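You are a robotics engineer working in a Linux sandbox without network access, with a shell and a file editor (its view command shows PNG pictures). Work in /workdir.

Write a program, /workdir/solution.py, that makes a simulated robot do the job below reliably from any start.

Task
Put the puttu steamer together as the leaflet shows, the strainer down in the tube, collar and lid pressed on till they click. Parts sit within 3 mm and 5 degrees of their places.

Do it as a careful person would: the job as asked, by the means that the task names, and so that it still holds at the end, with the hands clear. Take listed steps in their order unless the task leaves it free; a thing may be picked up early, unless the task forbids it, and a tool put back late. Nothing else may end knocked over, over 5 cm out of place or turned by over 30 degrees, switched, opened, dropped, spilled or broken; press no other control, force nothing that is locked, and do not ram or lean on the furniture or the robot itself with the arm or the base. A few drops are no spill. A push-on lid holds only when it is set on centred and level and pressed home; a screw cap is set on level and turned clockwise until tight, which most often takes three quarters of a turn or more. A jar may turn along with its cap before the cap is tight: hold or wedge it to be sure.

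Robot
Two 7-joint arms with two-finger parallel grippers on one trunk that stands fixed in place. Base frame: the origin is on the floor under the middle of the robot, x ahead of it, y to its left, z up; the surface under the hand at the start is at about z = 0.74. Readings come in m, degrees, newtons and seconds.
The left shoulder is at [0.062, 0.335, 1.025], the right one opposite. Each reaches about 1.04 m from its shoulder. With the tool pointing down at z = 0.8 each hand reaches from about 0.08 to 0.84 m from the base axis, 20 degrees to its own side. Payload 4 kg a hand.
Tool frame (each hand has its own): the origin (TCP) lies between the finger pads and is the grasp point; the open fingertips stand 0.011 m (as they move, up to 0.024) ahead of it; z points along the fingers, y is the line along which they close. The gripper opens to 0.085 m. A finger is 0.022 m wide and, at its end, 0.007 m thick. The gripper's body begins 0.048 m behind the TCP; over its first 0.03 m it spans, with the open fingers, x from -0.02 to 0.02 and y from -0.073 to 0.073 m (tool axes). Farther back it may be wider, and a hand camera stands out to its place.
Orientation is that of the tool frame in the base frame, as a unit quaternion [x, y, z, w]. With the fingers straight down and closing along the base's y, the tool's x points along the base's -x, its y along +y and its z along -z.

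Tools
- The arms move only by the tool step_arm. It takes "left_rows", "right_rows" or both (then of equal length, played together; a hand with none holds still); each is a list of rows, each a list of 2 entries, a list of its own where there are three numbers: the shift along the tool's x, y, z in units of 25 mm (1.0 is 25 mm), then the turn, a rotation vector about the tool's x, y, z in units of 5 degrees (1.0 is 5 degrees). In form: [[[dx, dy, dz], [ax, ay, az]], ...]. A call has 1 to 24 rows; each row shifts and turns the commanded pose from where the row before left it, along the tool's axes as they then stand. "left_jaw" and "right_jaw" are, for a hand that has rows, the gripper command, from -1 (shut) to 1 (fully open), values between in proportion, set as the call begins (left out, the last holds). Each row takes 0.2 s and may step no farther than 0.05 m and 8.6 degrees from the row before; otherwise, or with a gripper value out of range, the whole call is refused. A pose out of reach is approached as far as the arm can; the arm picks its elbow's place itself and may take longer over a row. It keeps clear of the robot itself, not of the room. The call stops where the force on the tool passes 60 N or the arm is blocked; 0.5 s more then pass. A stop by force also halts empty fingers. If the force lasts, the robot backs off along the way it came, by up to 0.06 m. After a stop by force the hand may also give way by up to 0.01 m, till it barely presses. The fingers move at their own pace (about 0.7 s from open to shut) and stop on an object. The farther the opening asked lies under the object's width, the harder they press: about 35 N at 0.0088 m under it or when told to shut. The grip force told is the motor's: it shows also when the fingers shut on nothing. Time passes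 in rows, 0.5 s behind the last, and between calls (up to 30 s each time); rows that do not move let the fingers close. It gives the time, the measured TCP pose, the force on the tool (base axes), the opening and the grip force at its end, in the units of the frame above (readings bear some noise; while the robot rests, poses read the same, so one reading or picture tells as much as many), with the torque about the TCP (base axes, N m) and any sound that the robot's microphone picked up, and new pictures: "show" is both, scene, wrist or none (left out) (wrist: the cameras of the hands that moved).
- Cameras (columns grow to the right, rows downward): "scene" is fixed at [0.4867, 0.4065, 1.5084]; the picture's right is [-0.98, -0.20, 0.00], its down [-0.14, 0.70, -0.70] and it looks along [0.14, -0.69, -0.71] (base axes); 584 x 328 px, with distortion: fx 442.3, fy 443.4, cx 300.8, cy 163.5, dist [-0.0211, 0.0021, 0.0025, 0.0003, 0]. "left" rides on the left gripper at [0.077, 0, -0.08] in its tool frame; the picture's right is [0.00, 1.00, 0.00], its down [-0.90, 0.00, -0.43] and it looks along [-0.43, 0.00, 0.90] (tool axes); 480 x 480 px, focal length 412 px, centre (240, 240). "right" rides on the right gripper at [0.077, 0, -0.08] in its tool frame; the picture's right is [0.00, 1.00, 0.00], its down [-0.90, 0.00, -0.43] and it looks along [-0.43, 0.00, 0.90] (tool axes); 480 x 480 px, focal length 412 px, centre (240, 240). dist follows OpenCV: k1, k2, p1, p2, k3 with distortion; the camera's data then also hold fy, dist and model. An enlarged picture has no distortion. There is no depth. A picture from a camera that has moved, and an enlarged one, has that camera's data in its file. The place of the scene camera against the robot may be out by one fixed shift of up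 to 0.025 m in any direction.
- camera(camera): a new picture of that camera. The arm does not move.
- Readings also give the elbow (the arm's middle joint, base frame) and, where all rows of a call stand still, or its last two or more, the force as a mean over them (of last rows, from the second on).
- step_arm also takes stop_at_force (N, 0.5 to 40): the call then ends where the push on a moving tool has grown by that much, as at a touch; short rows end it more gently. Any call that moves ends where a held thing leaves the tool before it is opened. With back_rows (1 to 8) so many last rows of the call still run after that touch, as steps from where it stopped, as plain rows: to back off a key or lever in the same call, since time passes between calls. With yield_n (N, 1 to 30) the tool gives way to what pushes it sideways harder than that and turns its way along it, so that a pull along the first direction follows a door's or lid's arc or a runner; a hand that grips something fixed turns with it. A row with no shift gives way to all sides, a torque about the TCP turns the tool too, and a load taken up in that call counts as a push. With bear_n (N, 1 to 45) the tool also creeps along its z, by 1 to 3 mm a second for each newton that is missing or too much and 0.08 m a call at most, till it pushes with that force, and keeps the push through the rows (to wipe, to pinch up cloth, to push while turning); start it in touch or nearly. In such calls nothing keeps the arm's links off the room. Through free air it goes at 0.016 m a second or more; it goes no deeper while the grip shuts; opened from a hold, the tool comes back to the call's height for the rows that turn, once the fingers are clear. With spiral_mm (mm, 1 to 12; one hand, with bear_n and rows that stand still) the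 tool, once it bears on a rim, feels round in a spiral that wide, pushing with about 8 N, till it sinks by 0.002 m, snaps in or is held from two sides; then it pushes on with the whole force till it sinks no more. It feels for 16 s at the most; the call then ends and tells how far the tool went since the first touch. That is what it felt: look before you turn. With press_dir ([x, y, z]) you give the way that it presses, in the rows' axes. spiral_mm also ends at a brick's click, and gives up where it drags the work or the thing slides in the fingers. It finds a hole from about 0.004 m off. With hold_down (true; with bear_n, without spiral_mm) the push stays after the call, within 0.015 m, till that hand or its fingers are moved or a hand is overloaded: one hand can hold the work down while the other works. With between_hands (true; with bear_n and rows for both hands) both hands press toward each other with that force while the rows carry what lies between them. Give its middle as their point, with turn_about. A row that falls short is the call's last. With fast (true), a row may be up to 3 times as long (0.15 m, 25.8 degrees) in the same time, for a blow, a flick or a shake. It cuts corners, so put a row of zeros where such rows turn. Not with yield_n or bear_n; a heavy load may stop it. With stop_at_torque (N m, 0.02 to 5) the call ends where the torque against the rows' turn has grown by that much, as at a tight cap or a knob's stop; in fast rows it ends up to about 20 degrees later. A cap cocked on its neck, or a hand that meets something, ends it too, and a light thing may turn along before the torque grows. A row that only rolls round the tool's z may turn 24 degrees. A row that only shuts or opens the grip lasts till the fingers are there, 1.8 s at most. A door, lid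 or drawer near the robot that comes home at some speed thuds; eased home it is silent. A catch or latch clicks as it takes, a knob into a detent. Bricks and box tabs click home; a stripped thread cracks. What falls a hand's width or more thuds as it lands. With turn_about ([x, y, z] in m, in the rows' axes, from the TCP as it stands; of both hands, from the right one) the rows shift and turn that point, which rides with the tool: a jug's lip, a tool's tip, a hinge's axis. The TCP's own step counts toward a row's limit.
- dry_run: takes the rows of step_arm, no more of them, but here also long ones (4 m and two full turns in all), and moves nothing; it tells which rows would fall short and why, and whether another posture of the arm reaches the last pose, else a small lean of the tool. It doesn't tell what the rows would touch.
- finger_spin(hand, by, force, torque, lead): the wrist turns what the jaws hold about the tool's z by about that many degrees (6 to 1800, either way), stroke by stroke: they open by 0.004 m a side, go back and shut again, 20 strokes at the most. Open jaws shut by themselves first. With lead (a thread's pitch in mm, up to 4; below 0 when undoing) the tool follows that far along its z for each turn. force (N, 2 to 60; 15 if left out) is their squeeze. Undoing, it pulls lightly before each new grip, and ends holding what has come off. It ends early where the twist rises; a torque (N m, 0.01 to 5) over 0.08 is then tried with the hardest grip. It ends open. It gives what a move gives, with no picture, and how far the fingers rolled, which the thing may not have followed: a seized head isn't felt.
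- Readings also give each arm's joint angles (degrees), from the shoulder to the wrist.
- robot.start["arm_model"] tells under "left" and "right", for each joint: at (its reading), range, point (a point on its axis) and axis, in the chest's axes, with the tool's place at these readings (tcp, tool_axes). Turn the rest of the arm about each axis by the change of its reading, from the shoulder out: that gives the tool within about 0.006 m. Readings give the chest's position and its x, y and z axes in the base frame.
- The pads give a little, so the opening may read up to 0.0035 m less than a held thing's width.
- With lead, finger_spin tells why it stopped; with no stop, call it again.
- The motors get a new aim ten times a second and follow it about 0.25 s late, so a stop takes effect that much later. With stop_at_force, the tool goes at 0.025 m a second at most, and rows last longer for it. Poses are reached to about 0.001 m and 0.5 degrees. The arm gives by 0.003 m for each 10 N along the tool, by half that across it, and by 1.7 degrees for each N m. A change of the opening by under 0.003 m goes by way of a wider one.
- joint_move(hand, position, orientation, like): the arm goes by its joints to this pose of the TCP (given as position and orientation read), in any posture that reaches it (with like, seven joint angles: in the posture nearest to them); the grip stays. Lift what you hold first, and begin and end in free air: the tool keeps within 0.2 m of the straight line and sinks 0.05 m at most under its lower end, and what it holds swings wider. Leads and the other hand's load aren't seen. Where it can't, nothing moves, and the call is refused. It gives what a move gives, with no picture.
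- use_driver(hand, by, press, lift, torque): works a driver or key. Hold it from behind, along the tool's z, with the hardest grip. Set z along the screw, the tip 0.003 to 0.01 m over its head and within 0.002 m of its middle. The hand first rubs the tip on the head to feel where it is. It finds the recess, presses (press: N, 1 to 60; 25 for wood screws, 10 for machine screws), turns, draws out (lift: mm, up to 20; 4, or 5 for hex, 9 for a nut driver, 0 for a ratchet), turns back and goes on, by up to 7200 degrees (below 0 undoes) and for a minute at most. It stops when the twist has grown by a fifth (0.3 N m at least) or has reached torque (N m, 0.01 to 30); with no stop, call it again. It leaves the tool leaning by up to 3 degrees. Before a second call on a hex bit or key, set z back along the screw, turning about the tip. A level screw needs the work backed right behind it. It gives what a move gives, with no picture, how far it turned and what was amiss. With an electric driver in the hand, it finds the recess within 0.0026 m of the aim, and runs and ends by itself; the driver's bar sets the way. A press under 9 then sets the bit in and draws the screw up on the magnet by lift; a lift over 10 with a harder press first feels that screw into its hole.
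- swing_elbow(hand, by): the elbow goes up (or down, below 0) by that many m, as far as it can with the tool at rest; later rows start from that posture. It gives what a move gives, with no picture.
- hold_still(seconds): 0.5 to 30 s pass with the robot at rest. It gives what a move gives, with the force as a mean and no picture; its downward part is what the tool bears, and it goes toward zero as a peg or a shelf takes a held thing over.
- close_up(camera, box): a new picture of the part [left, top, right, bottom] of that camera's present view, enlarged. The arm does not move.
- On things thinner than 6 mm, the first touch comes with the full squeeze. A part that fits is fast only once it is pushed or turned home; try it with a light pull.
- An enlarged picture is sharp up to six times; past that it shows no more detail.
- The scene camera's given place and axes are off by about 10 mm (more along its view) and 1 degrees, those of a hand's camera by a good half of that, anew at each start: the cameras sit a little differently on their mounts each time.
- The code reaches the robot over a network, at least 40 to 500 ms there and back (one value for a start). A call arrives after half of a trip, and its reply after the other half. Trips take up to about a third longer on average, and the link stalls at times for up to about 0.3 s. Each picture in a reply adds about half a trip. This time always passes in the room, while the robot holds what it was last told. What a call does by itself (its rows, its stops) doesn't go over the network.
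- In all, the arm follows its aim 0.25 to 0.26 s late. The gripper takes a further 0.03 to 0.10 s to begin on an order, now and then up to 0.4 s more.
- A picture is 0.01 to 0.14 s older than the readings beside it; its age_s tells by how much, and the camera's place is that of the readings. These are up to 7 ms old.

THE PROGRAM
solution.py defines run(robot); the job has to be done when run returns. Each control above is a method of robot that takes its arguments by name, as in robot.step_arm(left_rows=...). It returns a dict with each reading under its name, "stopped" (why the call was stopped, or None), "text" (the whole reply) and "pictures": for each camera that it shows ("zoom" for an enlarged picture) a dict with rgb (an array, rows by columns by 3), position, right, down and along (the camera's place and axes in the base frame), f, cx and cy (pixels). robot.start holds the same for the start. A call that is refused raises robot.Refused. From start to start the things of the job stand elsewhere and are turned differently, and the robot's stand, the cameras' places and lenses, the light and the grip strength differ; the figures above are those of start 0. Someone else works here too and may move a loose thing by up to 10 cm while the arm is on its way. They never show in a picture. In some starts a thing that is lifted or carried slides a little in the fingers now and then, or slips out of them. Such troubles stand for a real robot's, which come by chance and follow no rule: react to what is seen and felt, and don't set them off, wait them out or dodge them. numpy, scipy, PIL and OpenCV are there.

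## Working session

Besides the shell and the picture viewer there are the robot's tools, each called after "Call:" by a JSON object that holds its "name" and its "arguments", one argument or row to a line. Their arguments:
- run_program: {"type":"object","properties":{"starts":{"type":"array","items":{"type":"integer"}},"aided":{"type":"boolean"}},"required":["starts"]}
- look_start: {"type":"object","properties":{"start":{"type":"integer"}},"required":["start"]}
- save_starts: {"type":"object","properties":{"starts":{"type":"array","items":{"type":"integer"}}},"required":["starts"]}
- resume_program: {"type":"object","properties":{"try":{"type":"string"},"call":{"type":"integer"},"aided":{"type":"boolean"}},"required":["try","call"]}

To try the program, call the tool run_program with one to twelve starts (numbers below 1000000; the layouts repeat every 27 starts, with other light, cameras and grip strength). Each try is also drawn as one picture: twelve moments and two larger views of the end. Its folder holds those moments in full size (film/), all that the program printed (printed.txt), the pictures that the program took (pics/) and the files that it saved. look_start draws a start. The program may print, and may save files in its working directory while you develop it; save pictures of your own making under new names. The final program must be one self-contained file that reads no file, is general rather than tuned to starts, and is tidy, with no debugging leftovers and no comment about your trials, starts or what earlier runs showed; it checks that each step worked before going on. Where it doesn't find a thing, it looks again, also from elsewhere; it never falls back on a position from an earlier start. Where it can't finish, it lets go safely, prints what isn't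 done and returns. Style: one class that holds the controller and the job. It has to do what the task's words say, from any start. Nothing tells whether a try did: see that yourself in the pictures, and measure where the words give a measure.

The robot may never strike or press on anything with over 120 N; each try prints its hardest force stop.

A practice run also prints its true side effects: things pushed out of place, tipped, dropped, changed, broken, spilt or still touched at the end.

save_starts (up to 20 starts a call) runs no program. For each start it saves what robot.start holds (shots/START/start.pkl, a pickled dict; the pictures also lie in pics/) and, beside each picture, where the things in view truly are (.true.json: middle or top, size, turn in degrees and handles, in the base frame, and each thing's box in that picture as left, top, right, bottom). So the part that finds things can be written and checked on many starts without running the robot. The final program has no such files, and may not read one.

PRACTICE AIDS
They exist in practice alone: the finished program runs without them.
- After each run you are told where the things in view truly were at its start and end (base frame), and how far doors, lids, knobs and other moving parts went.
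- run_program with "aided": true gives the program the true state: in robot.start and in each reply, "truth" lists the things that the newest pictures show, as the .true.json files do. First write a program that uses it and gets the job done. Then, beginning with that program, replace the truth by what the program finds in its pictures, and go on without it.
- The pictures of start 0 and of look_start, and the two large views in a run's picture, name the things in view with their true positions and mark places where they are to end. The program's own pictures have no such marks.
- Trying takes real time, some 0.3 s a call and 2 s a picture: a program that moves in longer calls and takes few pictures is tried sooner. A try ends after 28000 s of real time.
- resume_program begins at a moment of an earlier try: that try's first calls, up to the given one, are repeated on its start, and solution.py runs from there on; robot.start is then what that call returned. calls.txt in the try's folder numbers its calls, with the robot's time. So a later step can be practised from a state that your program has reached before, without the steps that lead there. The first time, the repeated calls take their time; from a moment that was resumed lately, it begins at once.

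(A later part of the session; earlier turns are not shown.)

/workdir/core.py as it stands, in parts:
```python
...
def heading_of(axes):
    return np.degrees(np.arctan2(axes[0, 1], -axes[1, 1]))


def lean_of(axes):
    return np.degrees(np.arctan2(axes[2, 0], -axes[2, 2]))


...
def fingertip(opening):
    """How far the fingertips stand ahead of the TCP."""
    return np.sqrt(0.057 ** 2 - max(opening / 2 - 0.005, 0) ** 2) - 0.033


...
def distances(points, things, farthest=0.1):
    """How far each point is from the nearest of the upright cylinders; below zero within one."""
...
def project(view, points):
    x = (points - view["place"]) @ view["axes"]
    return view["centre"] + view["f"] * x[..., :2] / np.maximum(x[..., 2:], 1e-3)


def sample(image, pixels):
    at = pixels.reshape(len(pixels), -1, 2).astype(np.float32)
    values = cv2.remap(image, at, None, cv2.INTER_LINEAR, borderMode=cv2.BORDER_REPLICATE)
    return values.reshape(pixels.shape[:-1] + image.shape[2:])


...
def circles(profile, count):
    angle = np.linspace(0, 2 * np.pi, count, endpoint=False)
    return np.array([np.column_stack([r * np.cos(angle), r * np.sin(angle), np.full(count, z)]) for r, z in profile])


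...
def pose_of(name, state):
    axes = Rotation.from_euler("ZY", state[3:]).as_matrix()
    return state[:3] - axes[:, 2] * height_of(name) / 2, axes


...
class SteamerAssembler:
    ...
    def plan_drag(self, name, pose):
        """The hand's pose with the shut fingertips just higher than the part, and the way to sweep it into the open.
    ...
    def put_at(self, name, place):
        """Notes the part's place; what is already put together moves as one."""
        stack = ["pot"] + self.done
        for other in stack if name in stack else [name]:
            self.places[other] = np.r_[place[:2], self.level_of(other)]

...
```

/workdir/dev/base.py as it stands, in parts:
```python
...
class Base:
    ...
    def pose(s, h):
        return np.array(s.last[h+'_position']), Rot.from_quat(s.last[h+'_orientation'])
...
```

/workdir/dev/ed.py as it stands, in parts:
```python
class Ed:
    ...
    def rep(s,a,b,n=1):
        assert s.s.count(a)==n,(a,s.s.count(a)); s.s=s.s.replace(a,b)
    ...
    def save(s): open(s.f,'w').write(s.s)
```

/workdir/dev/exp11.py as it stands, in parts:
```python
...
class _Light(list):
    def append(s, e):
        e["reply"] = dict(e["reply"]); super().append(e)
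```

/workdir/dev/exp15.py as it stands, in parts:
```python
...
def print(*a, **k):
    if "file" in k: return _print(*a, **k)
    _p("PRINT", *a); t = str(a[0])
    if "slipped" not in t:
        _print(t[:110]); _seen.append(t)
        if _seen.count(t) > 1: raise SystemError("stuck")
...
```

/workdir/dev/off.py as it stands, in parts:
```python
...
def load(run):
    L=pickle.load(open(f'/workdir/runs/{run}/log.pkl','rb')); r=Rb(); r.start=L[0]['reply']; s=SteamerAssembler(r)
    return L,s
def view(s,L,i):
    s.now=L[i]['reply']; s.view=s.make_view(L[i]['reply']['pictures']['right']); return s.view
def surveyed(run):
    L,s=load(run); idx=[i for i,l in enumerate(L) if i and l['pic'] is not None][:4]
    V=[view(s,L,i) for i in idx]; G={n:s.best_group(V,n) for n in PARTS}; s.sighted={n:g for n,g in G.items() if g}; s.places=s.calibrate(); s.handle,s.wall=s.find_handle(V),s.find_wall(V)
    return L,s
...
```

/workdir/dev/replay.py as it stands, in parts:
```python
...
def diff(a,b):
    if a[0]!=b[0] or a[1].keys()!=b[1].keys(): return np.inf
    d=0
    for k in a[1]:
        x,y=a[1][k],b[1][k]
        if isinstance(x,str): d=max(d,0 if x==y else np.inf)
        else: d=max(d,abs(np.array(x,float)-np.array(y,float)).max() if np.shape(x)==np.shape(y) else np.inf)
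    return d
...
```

View /workdir/dev/v.png

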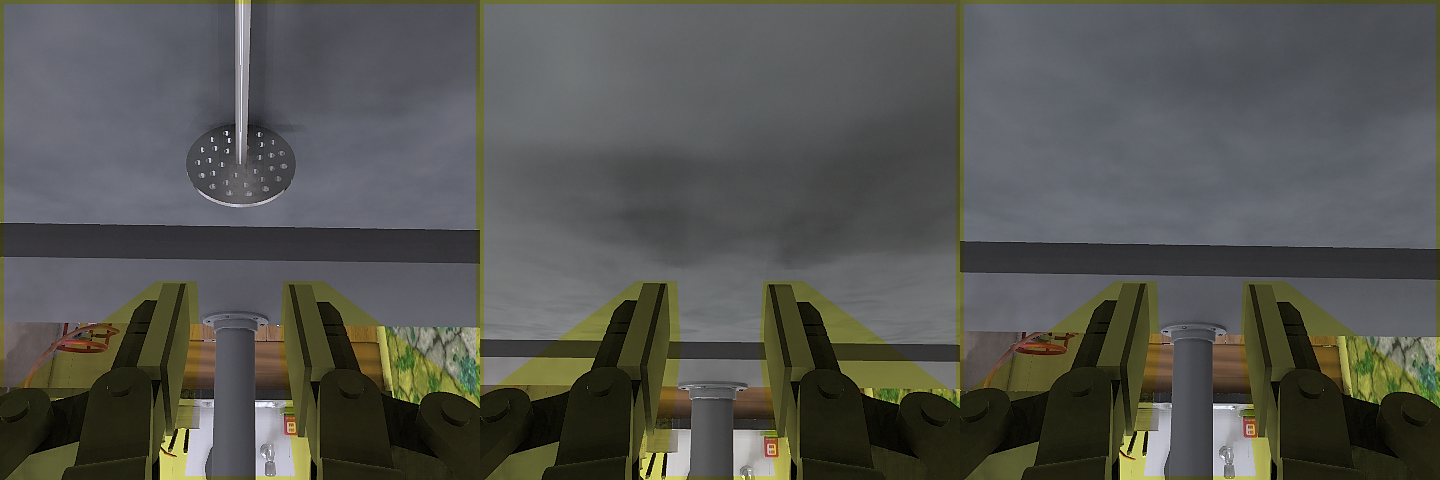

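```bash
cd /workdir/dev && cat > t72.py <<'E'
from off import *
for run in ['055_start9','055_start7','055_start23','055_start12','055_start2','055_start17']:
    L,s=surveyed(run); xs=np.arange(0.15,0.45,0.002); ys=np.arange(-0.35,0.0,0.01); X,Y=np.meshgrid(xs,ys); st=[]
    idx=[i for i,l in enumerate(L) if i and l['pic'] is not None][:4]
    out=[]
    for i in idx:
        v=view(s,L,i); px=project(v,np.dstack([X,Y,np.full_like(X,0.74)]))
        m=np.ma.array(sample(v['grey'],px),mask=sample(v['free'],px)==0); pr=np.ma.median(m,0); d=np.ma.abs(np.ma.diff(pr))
        out.append((round(xs[d.argmax()],3),round(float(d.max()),1)) if d.count() else None)
    print(run,round(s.wall,3),s.pivots[1],out)
E
OMP_NUM_THREADS=1 timeout 300 python t72.py; sed -n 1,200p mc.py
```

```text
055_start9 -0.486 [ 0.06 -0.33  1.02] [(np.float64(0.208), 44.9), (np.float64(0.44), 3.4), (np.float64(0.366), 16.8), (np.float64(0.16), 33.6)]
055_start7 -0.538 [ 0.06 -0.33  1.02] [(np.float64(0.274), 18.7), (np.float64(0.276), 15.8), (np.float64(0.434), 1.8), (np.float64(0.16), 24.9)]
055_start23 -0.488 [ 0.05 -0.33  1.02] [(np.float64(0.21), 31.4), (np.float64(0.334), 3.0), (np.float64(0.392), 1.9), (np.float64(0.162), 23.9)]
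055_start12 -0.488 [ 0.06 -0.33  1.02] [(np.float64(0.21), 22.9), (np.float64(0.428), 3.2), (np.float64(0.394), 34.4), (np.float64(0.162), 25.2)]
055_start2 -0.538 [ 0.05 -0.33  1.02] [(np.float64(0.21), 30.6), (np.float64(0.286), 1.8), (np.float64(0.42), 1.7), (np.float64(0.162), 28.3)]
055_start17 -0.488 [ 0.05 -0.33  1.02] [(np.float64(0.21), 26.2), (np.float64(0.448), 2.4), (np.float64(0.364), 1.4), (np.float64(0.226), 50.7)]
from off import *
import time,json,pickle,sys,collections
class Kin(SteamerAssembler):
    def hand(s): return s.pose
    def follow(s,poses):
        q=np.array(s.now['right_joint angles'],float)
        for position,axes in poses:
            for _ in range(15):
                p,a,pv,h=s.forward(q); e=np.r_[position-p,.3*cv2.Rodrigues(axes@a.T)[0].ravel()]
                if e@e<1e-6: break
                J=np.r_[np.cross(h,p-pv).T,.3*h.T]; q=q+np.degrees(J.T@np.linalg.solve(J@J.T+1e-4*np.eye(6),e))
        s.now['right_joint angles']=q; s.pose=poses[-1]
    def move(s,*goals,**k):
        s.follow(straight_path(s.pose,goals,.04))
        if 'right_jaw' in k: s.now['right_width']=(k['right_jaw']+1)/2*.085
    def take_easy_posture(s):
        s.now['right_joint angles']=np.array(EASY_POSTURE,float); s.follow([MIDDLE_POSE]); s.resets+=1
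    def call(s,*a,**k): pass
def layout(i):
    r=Rb(); r.start=dict(pickle.load(open(f'/workdir/shots/{i}/start.pkl','rb'))); s=Kin(r); th={}
    for c in ['scene','left','right']:
        for t in json.load(open(f'/workdir/shots/{i}/pics/000_{c}.true.json'))['things']: th[t['name']]=t
    for k,n in {"steamer pot": "pot", "steamer tube": "tube", "strainer": "strainer", "rubber collar": "collar", "steamer lid": "lid"}.items():
        t=[t for m,t in th.items() if m.endswith(k)]
        if not t: continue
        t=t[0]; c=np.array(t['centre']); c[2]=.74
        if n=='pot': c-=turn(np.radians(t['yaw'])*UP)@(.018,.0385,0); s.handle=turn(np.radians(t['yaw']+55)*UP)[:,0]
        s.places[n]=c
    st=[t for m,t in th.items() if m.endswith('ball stem')]
    s.wall=(st[0]['centre'][1] if st else .068)-.568+.012
    s.resets=0; s.take_easy_posture(); s.resets=0
    return s
def trial(seed):
    g=np.random.default_rng(seed); i=seed%27; s=layout(i)
    if len(s.places)<5: return None
    n=STEPS[g.integers(4)]; moved=n if g.random()<.8 else 'pot'
    for k in STEPS[:STEPS.index(n)]: s.done.append(k); s.places[k]=s.seat_of(k)
    home=s.places[moved].copy()
    for _ in range(200):
        a=g.uniform(0,6.283); p=home+g.uniform(.05,.1)*np.array([np.cos(a),np.sin(a),0]); s.put_at(moved,p)
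        if moved=='pot':
            stack=['pot']+s.done; things=s.obstacles(); free=[k for k in s.places if k not in stack]
            gap=min(distances(part_balls(k,(s.places[k],LEVEL))[:,:3],s.obstacles(without=k)).min() for k in free)
        else: gap=distances(part_balls(n,(s.places[n],LEVEL))[:,:3],s.obstacles(without=n)).min()
        if gap>.02 and p[1]-max(PARTS[moved]['body'])[0]>s.wall+.02 and p[1]<s.wall+.53: break
    else: return None
    t0=time.process_time(); stage='start'
    try:
        if s.done: s.hover(s.done[-1],s.places[s.done[-1]])
        else: s.move(*[(np.array(p),hand_axes(h,l)) for p,h,l in LOOKOUTS[:4+seed%8]])
        s.resets=0
        stage='plan'; pl=s.plan(n)
        if pl is None: raise Setback('no direct grasp')
        axes,back,h=pl; d=f'h{heading_of(axes):.0f} l{lean_of(axes):.0f} s{np.degrees(np.arccos(back[2])):.0f}'
        stage='to '+d; s.travel(grasp_pose(n,s.places[n]+.085*back,axes),PARTS[n]['opening'])
        s.move(grasp_pose(n,s.places[n],axes)); s.held=n; s.now['right_width']=PARTS[n]['width']; s.hold_at((s.places[n],LEVEL)); s.shift(.05*back)
        stage='carry '+d; ax=s.hand_pose_for(0,h)[1]; s.travel(s.hand_pose_for(s.stand_off(n,ax),h))
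        s.move(s.hand_pose_for(s.mouth_of(n)),s.hand_pose_for(s.seat_of(n))); s.held=None; s.places[n]=s.seat_of(n); s.shift(.06*UP)
        stage='hover'; s.hover(n,s.seat_of(n))
        if n=='lid': stage='press'; s.press_on('lid',3); stage='withdraw'; s.withdraw()
        res='ok'
    except Setback as e: res=f'FAIL {stage}: {str(e)[:20]}'
    return dict(seed=seed,n=n,moved=moved,res=res,t=time.process_time()-t0,gap=gap,p=p,pot=s.places['pot'],resets=s.resets,wall=s.wall)
if __name__=='__main__':
    seeds=range(*map(int,sys.argv[1:4])) if sys.argv[1]!='l' else map(int,sys.argv[2:]); C=collections.Counter(); T=[]
    for seed in seeds:
        r=trial(seed)
        if not r: continue
        C[r['res'].split()[0]]+=1; T.append(r['t']); C['resets']+=r['resets']>0
        if r['res']!='ok' or sys.argv[1]=='l': print(seed,r['n'],r['moved'],r['res'],r['p'][:2],'pot',r['pot'][:2],f"gap {r['gap']:.3f} wall {r['wall']:.2f} {r['t']:.0f}s",flush=True)
    print(dict(C),f'time mean {np.mean(T):.1f} max {max(T):.1f}')
```

```bash
cd /workdir && sed -n 268,274p runs/055_start9/calls.txt | cut -c1-200; cat > solution.py <<'E'
import numpy as np
from scipy.spatial.transform import Rotation
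def run(robot):
    r = robot.start
    A = Rotation.from_quat(r["right_orientation"]).as_matrix()
    d = (A.T @ np.array([0.0003, -0.0004, -0.005]) / 0.025).tolist()
    for i in range(6):
        r = robot.step_arm(right_rows=[[d, [0, 0, 0]]] * (3 if i < 5 else 2), stop_at_force=3, show="both")
        t = [t for t in r["truth"] if t["name"].endswith("strainer")]
        print(r["t"], r["right_position"], r["right_force"], r.get("heard"), t and (t[0]["centre"], t[0]["tilt"], t[0]["yaw"]))
E
```

```text
268 705.5 s step_arm
269 717.9 s step_arm
270 720.3 s step_arm
271 721.3 s step_arm
272 726.6 s step_arm
273 728.5 s step_arm
274 730.3 s step_arm
```

Call:
{"name": "resume_program", "arguments": {
  "try": "055_start9",
  "call": 271,
  "aided": true
}}

```text
start 9: the program ran to its end; ended at 732 s after 6 calls; force stops 0; side effects: puttu strainer on the floor; picture: runs/056_start9/film.png
truly, at the start (base frame, m): round-bellied steamer pot middle [0.639, -0.202, 0.795], turned -89.0 degrees; steamer tube middle [0.611, -0.043, 0.817], turned -154.0 degrees; long-stemmed strainer middle [0.466, -0.096, 0.801], turned 38.0 degrees; red rubber collar middle [0.343, -0.263, 0.752], turned 78.0 degrees; black-knobbed steamer lid middle [0.573, -0.375, 0.759], turned -152.0 degrees; brass ball stem middle [0.574, 0.068, 0.779], turned 90.0 degrees; flat brass ring middle [0.554, 0.158, 0.747], turned -90.0 degrees; cotton wick middle [0.699, 0.076, 0.761], turned -129.0 degrees; cotton wick middle [0.699, 0.124, 0.761], turned -176.0 degrees; tall vase stem middle [0.594, 0.248, 0.785], turned 90.0 degrees; cotton wick middle [0.699, 0.172, 0.761], turned 137.0 degrees; cotton wick middle [0.749, 0.076, 0.761], turned 59.0 degrees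; cotton wick middle [0.749, 0.124, 0.761], turned 12.0 degrees; steel wick tray middle [0.724, 0.148, 0.744], turned -90.0 degrees; cotton wick middle [0.699, 0.22, 0.761], turned 90.0 degrees; cotton wick middle [0.749, 0.172, 0.761], turned -35.0 degrees
truly, at the end (base frame, m): round-bellied steamer pot middle [0.639, -0.202, 0.795], turned -89.0 degrees; steamer tube middle [0.599, -0.184, 0.922], turned -138.0 degrees; long-stemmed strainer middle [0.425, -0.202, 0.016], turned -162.0 degrees; red rubber collar middle [0.599, -0.183, 0.85], turned -146.0 degrees; black-knobbed steamer lid middle [0.572, -0.376, 0.759], turned -152.0 degrees; brass ball stem middle [0.574, 0.068, 0.779], turned 90.0 degrees; flat brass ring middle [0.554, 0.158, 0.747], turned -90.0 degrees; cotton wick middle [0.699, 0.076, 0.761], turned -129.0 degrees; tall vase stem middle [0.594, 0.248, 0.785], turned 90.0 degrees; pointed brass finial middle [0.529, 0.343, 0.772], turned 90.0 degrees; cotton wick middle [0.699, 0.124, 0.761], turned -176.0 degrees; cotton wick middle [0.699, 0.172, 0.761], turned 137.0 degrees; cotton wick middle [0.749, 0.076, 0.761], turned 59.0 degrees; steel wick tray middle [0.724, 0.148, 0.744], turned -90.0 degrees; brass bell collar middle [0.544, 0.503, 0.75], turned -90.0 degrees; brass lamp foot middle [0.654, 0.373, 0.778], turned 90.0 degrees
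723.0 [0.3906, 0.0002, 0.8443] [0.3, -0.2, -0.7] None ([0.315, -0.047, 0.756], 99, 97.0)
724.6 [0.392, -0.0009, 0.8298] [-0.1, 0.5, 0.4] thud ([0.413, -0.211, 0.017], 99, 60.0)
726.3 [0.393, -0.0029, 0.815] [0.0, 0.1, 0.0] None ([0.425, -0.202, 0.016], 99, -162.0)
728.1 [0.3945, -0.0034, 0.8007] [0.4, 0.3, -0.3] None ([0.425, -0.202, 0.016], 99, -162.0)
729.7 [0.3953, -0.0045, 0.7855] [-0.6, 0.8, 0.0] None ([0.425, -0.202, 0.016], 99, -162.0)
731.2 [0.3957, -0.006, 0.7763] [-0.1, -0.6, 0.1] None ([0.425, -0.202, 0.016], 99, -162.0)
```

```bash
cd /workdir/dev && cat > t73.py <<'E'
from off import *
L,s=surveyed('055_start9'); v=view(s,L,271)
for px in [(240,225),(240,258),(20,223),(460,229)]:
    d=v['axes']@np.r_[(np.array(px)-v['centre'])/v['f'],1]; print(px,v['place']+d*(0.74-v['place'][2])/d[2])
E
OMP_NUM_THREADS=1 timeout 300 python t73.py; cat ed.py; cat lying.py | head -70
```

```text
(240, 225) [ 0.23 -0.    0.74]
(240, 258) [ 0.16 -0.    0.74]
(20, 223) [0.23 0.16 0.74]
(460, 229) [ 0.23 -0.16  0.74]
class Ed:
    def __init__(s,f='/workdir/core.py'): s.f=f; s.s=open(f).read()
    def rep(s,a,b,n=1):
        assert s.s.count(a)==n,(a,s.s.count(a)); s.s=s.s.replace(a,b)
    def between(s,a,b,new):
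        i=s.s.index(a); j=s.s.index(b,i); s.s=s.s[:i]+new+s.s[j:]
    def save(s): open(s.f,'w').write(s.s)
from off import *
import time
SH={'tube':dict(drums=[(0.023,0,0.018),(0.029,0.018,0.155)],rests=[(90,0.029)]),
 'strainer':dict(drums=[(0.025,0,0.003),(0.0027,0.003,0.106),(0.007,0.106,0.122)],rests=[(99,0.016)]),
 'lid':dict(drums=[(0.0318,0,0.015)],rests=[(133,0.020)]),
 'collar':dict(drums=[(0.032,0,0.012),(0.039,0.012,0.024)],rests=[(180,0.012),(90,0.039)])}
def edge_field(view,channel,blur,soft=9):
    gx,gy=cv2.Sobel(view[channel],-1,1,0)/8,cv2.Sobel(view[channel],-1,0,1)/8
    field=np.dstack([gx**2-gy**2,2*gx*gy])/(gx**2+gy**2+soft)[...,None]*view['free'][...,None]
    return np.dstack([cv2.GaussianBlur(field,(0,0),blur),view['free']]).astype(np.float32)
def wire(name,gap):
    rows=[]
    for r,z0,z1 in SH[name]['drums']:
        rows+=[(s*r,0,z,0,0,1,0) for s in (-1,1) for z in np.arange(z0+gap/2,z1,gap)]
        for a in np.arange(gap/2/r,2*np.pi,gap/r):
            c,s=np.cos(a),np.sin(a)
            rows+=[(r*c,r*s,z,-s,c,0,end*(s<0)) for z,end in ((z0,-1),(z1,1))]
    w=np.array(rows,np.float32); w[:,2]-=height_of(name)/2
    return w
def axis_of(p): return np.stack([np.sin(p[...,4])*np.cos(p[...,3]),np.sin(p[...,4])*np.sin(p[...,3]),np.cos(p[...,4])],-1)
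def wire_px(view,w,poses):
    c=((poses[:,:3]-view['place'])@view['axes']).astype(np.float32); ax=(axis_of(poses)@view['axes']).astype(np.float32)
    side=np.cross(ax,c); side/=np.linalg.norm(side,axis=1,keepdims=True).clip(1e-6)
    frame=np.stack([side,np.cross(ax,side),ax],2)
    x=frame@w[:,:3].T+c[...,None]; t=frame@w[:,3:6].T
    u=x[:,:2]/x[:,2:].clip(1e-3); d=t[:,:2]-u*t[:,2:]
    vis=w[:,6]*(ax*c).sum(1)[:,None]<=0
    return (view['centre'].astype(np.float32)+np.float32(view['f'])*u.transpose(0,2,1)),d[:,0],d[:,1],vis
def wire_score(view,field,w,poses):
    px,dx,dy,vis=wire_px(view,w,poses)
    f=sample(field,px)
    m=-(f[...,0]*(dx*dx-dy*dy)+f[...,1]*2*dx*dy)/(dx*dx+dy*dy+1e-9)
    seen=vis*f[...,2]
    return (m*seen).sum(1)/vis.sum(1),seen.sum(1)/vis.sum(1)
def pooled(views,fields,w,poses):
    out=[]
    for k in range(0,len(poses),4000):
        r=np.array([wire_score(v,f,w,poses[k:k+4000]) for v,f in zip(views,fields)])
        out.append(r[:,0].sum(0)/np.maximum(r[:,1].sum(0),min(2,0.7*len(views))))
    return np.concatenate(out)
def find(views,name,counter,lo,hi,soft=9):
    ch='red' if name=='collar' else 'grey'
    poses=np.array([(x,y,counter+z,yaw,np.radians(t)) for t,z in SH[name]['rests'] for x in np.arange(lo[0],hi[0],0.01) for y in np.arange(lo[1],hi[1],0.01) for yaw in np.radians(np.arange(0,360 if t<180 else 1,12))])
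    for step,keep in ((1,400),(0.5,200),(0.25,40),(0.12,20),(0.06,20)):
        if step<1:
            poses=(poses[:,None]+step*np.array(list(product((-0.01,0,0.01),(-0.01,0,0.01),[0],(-0.21,0,0.21),[0]))))
        fields=[edge_field(v,ch,max(4*step,0.7),soft) for v in views]
        sc=pooled(views,fields,wire(name,0.012 if step>0.4 else 0.005),poses.reshape(-1,5))
        if step<1:
            sc=sc.reshape(len(poses),-1); poses=poses[np.arange(len(poses)),sc.argmax(1)]; sc=sc.max(1)
        o=np.argsort(-sc)[:keep]; poses,sc=poses[o],sc[o]
        yield poses,sc
CASES=[('017_start41',range(44,52),{'collar':52,'tube':53,'strainer':54,'lid':55}),('017_start42',range(43,51),{'tube':52,'strainer':53,'collar':None}),('017_start53',range(43,51),{'tube':52}),('017_start29',range(41,49),{'lid':None}),('015_start9',range(57,65),{'lid':None}),('015_start11',range(53,61),{'strainer':None})]
if __name__=='__main__':
  ims=[]
  for run,idx,names in CASES:
    L,s=surveyed(run); V=[view(s,L,i) for i in idx if L[i]['pic'] is not None]
    for n in names:
        t=L[-1]['truth'][n]; c=np.array(t['centre']); t0=time.time(); tr=[]
        for poses,sc in find(V,n,s.counter,(0.3,s.wall),(0.9,0.2)):
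            ok=np.linalg.norm(poses[:,:2]-c[:2],axis=1)<0.012
            tr.append(f"{np.argmax(ok) if ok.any() else -1}:{sc[ok].max() if ok.any() else 0:.2f}/{sc[~ok].max() if (~ok).any() else 0:.2f}")
        p=poses[0]
        print(run,n,*tr,(p[:3]-c)*1000,round((np.degrees(p[3])-t['yaw'])%360),f'{time.time()-t0:.1f}s')
        w=wire(n,0.005); b=max(V,key=lambda v:-np.linalg.norm(project(v,p[:3])-(240,200)))
        im=draw(b,k=2); px,_,_,vis=wire_px(b,w,p[None])
        for u in px[0][vis[0]]: cv2.circle(im,tuple(((u+.5)*2).astype(int).tolist()),1,(0,255,0),-1)
        u=project(b,p[:3])*2; ims.append(cv2.getRectSubPix(im,(380,380),tuple(u.tolist())))
  save(ims,4)
```

```bash
cd /workdir/dev && cat exp13.py; cat ../mkx.sh; cat > e73.py <<'E'
from ed import Ed
e=Ed()
e.rep('''        A steel part is drawn along by its top. The rubber collar clings to the counter, so it is hooked by its hole
        or else pushed from behind.
''','''        A steel part is drawn along by its top, the strainer also by its disc. The rubber collar clings to the counter,
        so it is hooked by its hole or else pushed from behind. A sweep like an earlier one counts for less.
''')
e.rep('''        for (offset, ways, share), heading, lean in product(starts, range(-135, 136, 15), range(0, 61, 15)):
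''','''        if name == "strainer":
            behind_disc = circles([(0.016, 0.017)], 6)[0] @ pose[1].T + pose[0] - middle
            starts += [(offset, np.flatnonzero(pulls @ pose[1][:, 2] < -0.6), 1) for offset in behind_disc[:, :2]]
        repeats = np.maximum(pulls @ np.reshape(self.sweeps, (-1, 3)).T, 0).sum(1)
        for (offset, ways, share), heading, lean in product(starts, range(-135, 136, 15), range(0, 61, 15)):
''')
e.rep('''drags += [(merit + 500 * room[i], high, share * pulls[i]) for i in ways]''','''drags += [(merit + 500 * room[i] - 40 * repeats[i], high, share * pulls[i]) for i in ways]''')
e.rep('''        (position, axes), pull = choice
''','''        (position, axes), pull = choice
        self.sweeps.append(pull)
''')
e.rep('''        self.clutter = []
        self.held = None
''','''        self.clutter = []
        self.sweeps = []
        self.held = None
''')
e.rep('''                self.clutter = []
                self.put_at''','''                self.clutter, self.sweeps = [], []
                self.put_at''')
e.rep('''        room = distances(spots, things, 0.14)
''','''        room = np.minimum(distances(spots, things, 0.14), spots[:, 0] - FRONT_MARGIN)
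''')
e.rep('''ELBOW_ROOM = 0.105
''','''ELBOW_ROOM = 0.105
FRONT_MARGIN = 0.36
''')
e.rep('''        """The hand's pose that has the held part on a free spot: upright, or else lying and handy to take again."""
''','''        """The hand's pose that has the held part on a free spot: upright, or else lying and handy to take again.

        A spot near the counter's front edge counts as cramped.
        """
''')
e.save()
E
python e73.py; awk 'length>120' ../core.py
```

```text
_init0 = SteamerAssembler.__init__
def _init(s, robot):
    if "arm_model" not in robot.start:
        robot.start["arm_model"] = _pickle.load(open("/workdir/runs/048_start177/log.pkl", "rb"))[0]["reply"]["arm_model"]
    _init0(s, robot)
SteamerAssembler.__init__ = _init
def _ready(s):
    s.shift(0.2 * UP); s.go_to_middle()
SteamerAssembler.get_ready = _ready
STEPS = ["collar"]
SteamerAssembler.settle = lambda s: None
_sg0 = SteamerAssembler.safest_grasp
def _sg(s, name, pose, opening, grasps):
    if opening == 0:
        grasps = [g for g in grasps if np.linalg.norm(g[2]) < 0.9]
    return _sg0(s, name, pose, opening, grasps)
SteamerAssembler.safest_grasp = _sg
#!/bin/bash
cd /workdir; python3 - "$1" <<'EOT'
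import sys
open('solution.py','w').write(open('core.py').read()+open('dev/tail.py').read().replace('#EXTRA#',open(sys.argv[1]).read()))
EOT
python3 -m py_compile solution.py
```

```bash
cd /workdir/dev && cat > t74.py <<'E'
from off import *
L,s=surveyed('055_start7')
pickle.dump(dict(model=L[0]['reply']['arm_model'],places=s.places,handle=s.handle,wall=s.wall,counter=s.counter,mount=s.mount_error),open('state7.pkl','wb'))
s.done=['collar','tube']; s.put_at('pot',np.array([0.6436,-0.2188,0])); del s.places['strainer']
s.now=L[310]['reply']; s.view=None
pose=pose_of('strainer',np.array([0.5819,-0.183,0.7555,np.radians(240.7),np.radians(99)]))
for k in range(4):
    (p,a),pull=s.plan_drag('strainer',pose); s.sweeps.append(pull); print((p+a[:,2]*fingertip(0))*1000,heading_of(a),lean_of(a),pull)
E
OMP_NUM_THREADS=1 timeout 300 python t74.py
cat > exp16.py <<'E'
_S = _pickle.load(open("/workdir/dev/state7.pkl", "rb"))
_init0 = SteamerAssembler.__init__
def _init(s, robot):
    robot.start.setdefault("arm_model", _S["model"])
    _init0(s, robot)
SteamerAssembler.__init__ = _init
def _parts(s):
    s.places, s.handle, s.wall, s.counter, s.mount_error = _S["places"], _S["handle"], _S["wall"], _S["counter"], _S["mount"]
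    s.done = ["collar", "tube"]; s.put_at("pot", np.array([0.6436, -0.2188, 0])); del s.places["strainer"]
SteamerAssembler.find_parts = _parts
_put0 = SteamerAssembler.put_in_place
SteamerAssembler.put_in_place = lambda s, n: None if n in s.done else _put0(s, n)
ATTEMPTS = 1
E
cd .. && ./mkx.sh dev/exp16.py
```

```text
[ 591.9  -123.    797.58] 6.7776207270174894e-15 15.000000000000014 [-0.92  0.38  0.  ]
[ 591.7  -137.23  804.26] -59.999999999999986 60.00000000000002 [0.38 0.92 0.  ]
[ 591.9  -123.    797.58] 6.7776207270174894e-15 15.000000000000014 [-0.92 -0.38  0.  ]
[ 591.7  -137.23  804.26] -59.999999999999986 60.00000000000002 [0.38 0.92 0.  ]
```

Call:
{"name": "resume_program", "arguments": {
  "try": "055_start7",
  "call": 310,
  "aided": true
}}

```text
start 7: the program ran to its end; ended at 1132 s after 139 calls; force stops 0; side effects: none; picture: runs/057_start7/film.png
truly, at the start (base frame, m): round-bellied steamer pot middle [0.68, -0.244, 0.795], turned -100.0 degrees; steamer tube middle [0.717, -0.072, 0.817], turned 164.0 degrees; long-stemmed strainer middle [0.474, -0.123, 0.801], turned -18.0 degrees; red rubber collar middle [0.444, -0.319, 0.752], turned -170.0 degrees; black-knobbed steamer lid middle [0.663, -0.461, 0.759], turned 18.0 degrees; brass ball stem middle [0.624, 0.018, 0.779], turned 90.0 degrees
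truly, at the end (base frame, m): round-bellied steamer pot middle [0.679, -0.244, 0.795], turned -100.0 degrees; steamer tube middle [0.643, -0.219, 0.922], turned 175.0 degrees; long-stemmed strainer middle [0.644, -0.218, 0.927], turned 100.0 degrees; red rubber collar middle [0.643, -0.218, 0.85], turned -157.0 degrees; black-knobbed steamer lid middle [0.643, -0.219, 1.005], turned 60.0 degrees; pointed brass finial middle [0.579, 0.293, 0.772], turned 90.0 degrees; tall vase stem middle [0.644, 0.198, 0.785], turned 90.0 degrees; brass lamp foot middle [0.704, 0.323, 0.778], turned 90.0 degrees; flat brass ring middle [0.604, 0.108, 0.747], turned -90.0 degrees
```

```bash
cd /workdir; grep -n "^DROP\|search_counter\|PRINT\|plan_drag\|plan_l" runs/057_start7/dev.txt | cut -c1-170; cp core.py dev/core_v057.py; cp core.py solution.py; python3 -m py_compile solution.py; awk 'length>120' solution.py; grep -n "#" solution.py | cut -c1-140
```

```text
60:     search_counter strainer yaw 241 clutter 677 foot [ 611.4 -130.4  765.6] tilt 99.0 | err [-0.1  1.   0.1] tt 99 (11.5s)
61:     plan_lift None 
62:     plan_drag strainer tip [ 591.9 -123.   798.2] heading 0 lean 15 pull [-0.9  0.4  0. ] (2.7s)
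130:     search_counter strainer yaw 244 clutter 678 foot [ 603.6 -127.1  765.6] tilt 99.0 | err [-0.1  0.9  0.1] tt 99 (9.6s)
131:     plan_lift None 
132:     plan_drag strainer tip [ 583.2 -137.1  803.1] heading -30 lean 45 pull [0.4 0.9 0. ] (4.3s)
200:     search_counter strainer yaw 220 clutter 671 foot [646.3 -77.6 765.6] tilt 99.0 | err [-1.   0.9  0.1] tt 99 (11.0s)
201:     plan_lift strainer [616.9 -94.9 775.7] heading -144 lean -36 back [0. 0. 1.] (1.7s)
211:     plan_landing [ 489.5 -381.1  772.3] heading -60 lean 60 tilt 4 
34:# edges: (profile as (radius, height) points, +1 outline or -1 hole, +1 brighter or -1 darker inside, channel)
35:# body: the cylinders (radius, bottom, top) that make up the part
36:# on, seat: what carries it and how high over the counter its foot then is
37:# width, tips, opening: how wide it is where the pads take it, the fingertips' height there and their opening before
38:# span: the opening that puts both fingertips on its top; leans: how far the hand may lean while it sets the part in
39:# swings: whether it can tip in the pads
40:# rests: (tilt, height of its middle) for each way that it can lie; propped: the same for leaning on the pot
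41:# settles: the tilt from which it falls back upright
42:# across: (width, heights along its axis, slant of the pads to that axis as a sine) for taking it from any side
475:    # ---- moving ----
537:    # ---- planning ----
805:    # ---- seeing ----
1100:    # ---- the job ----
```

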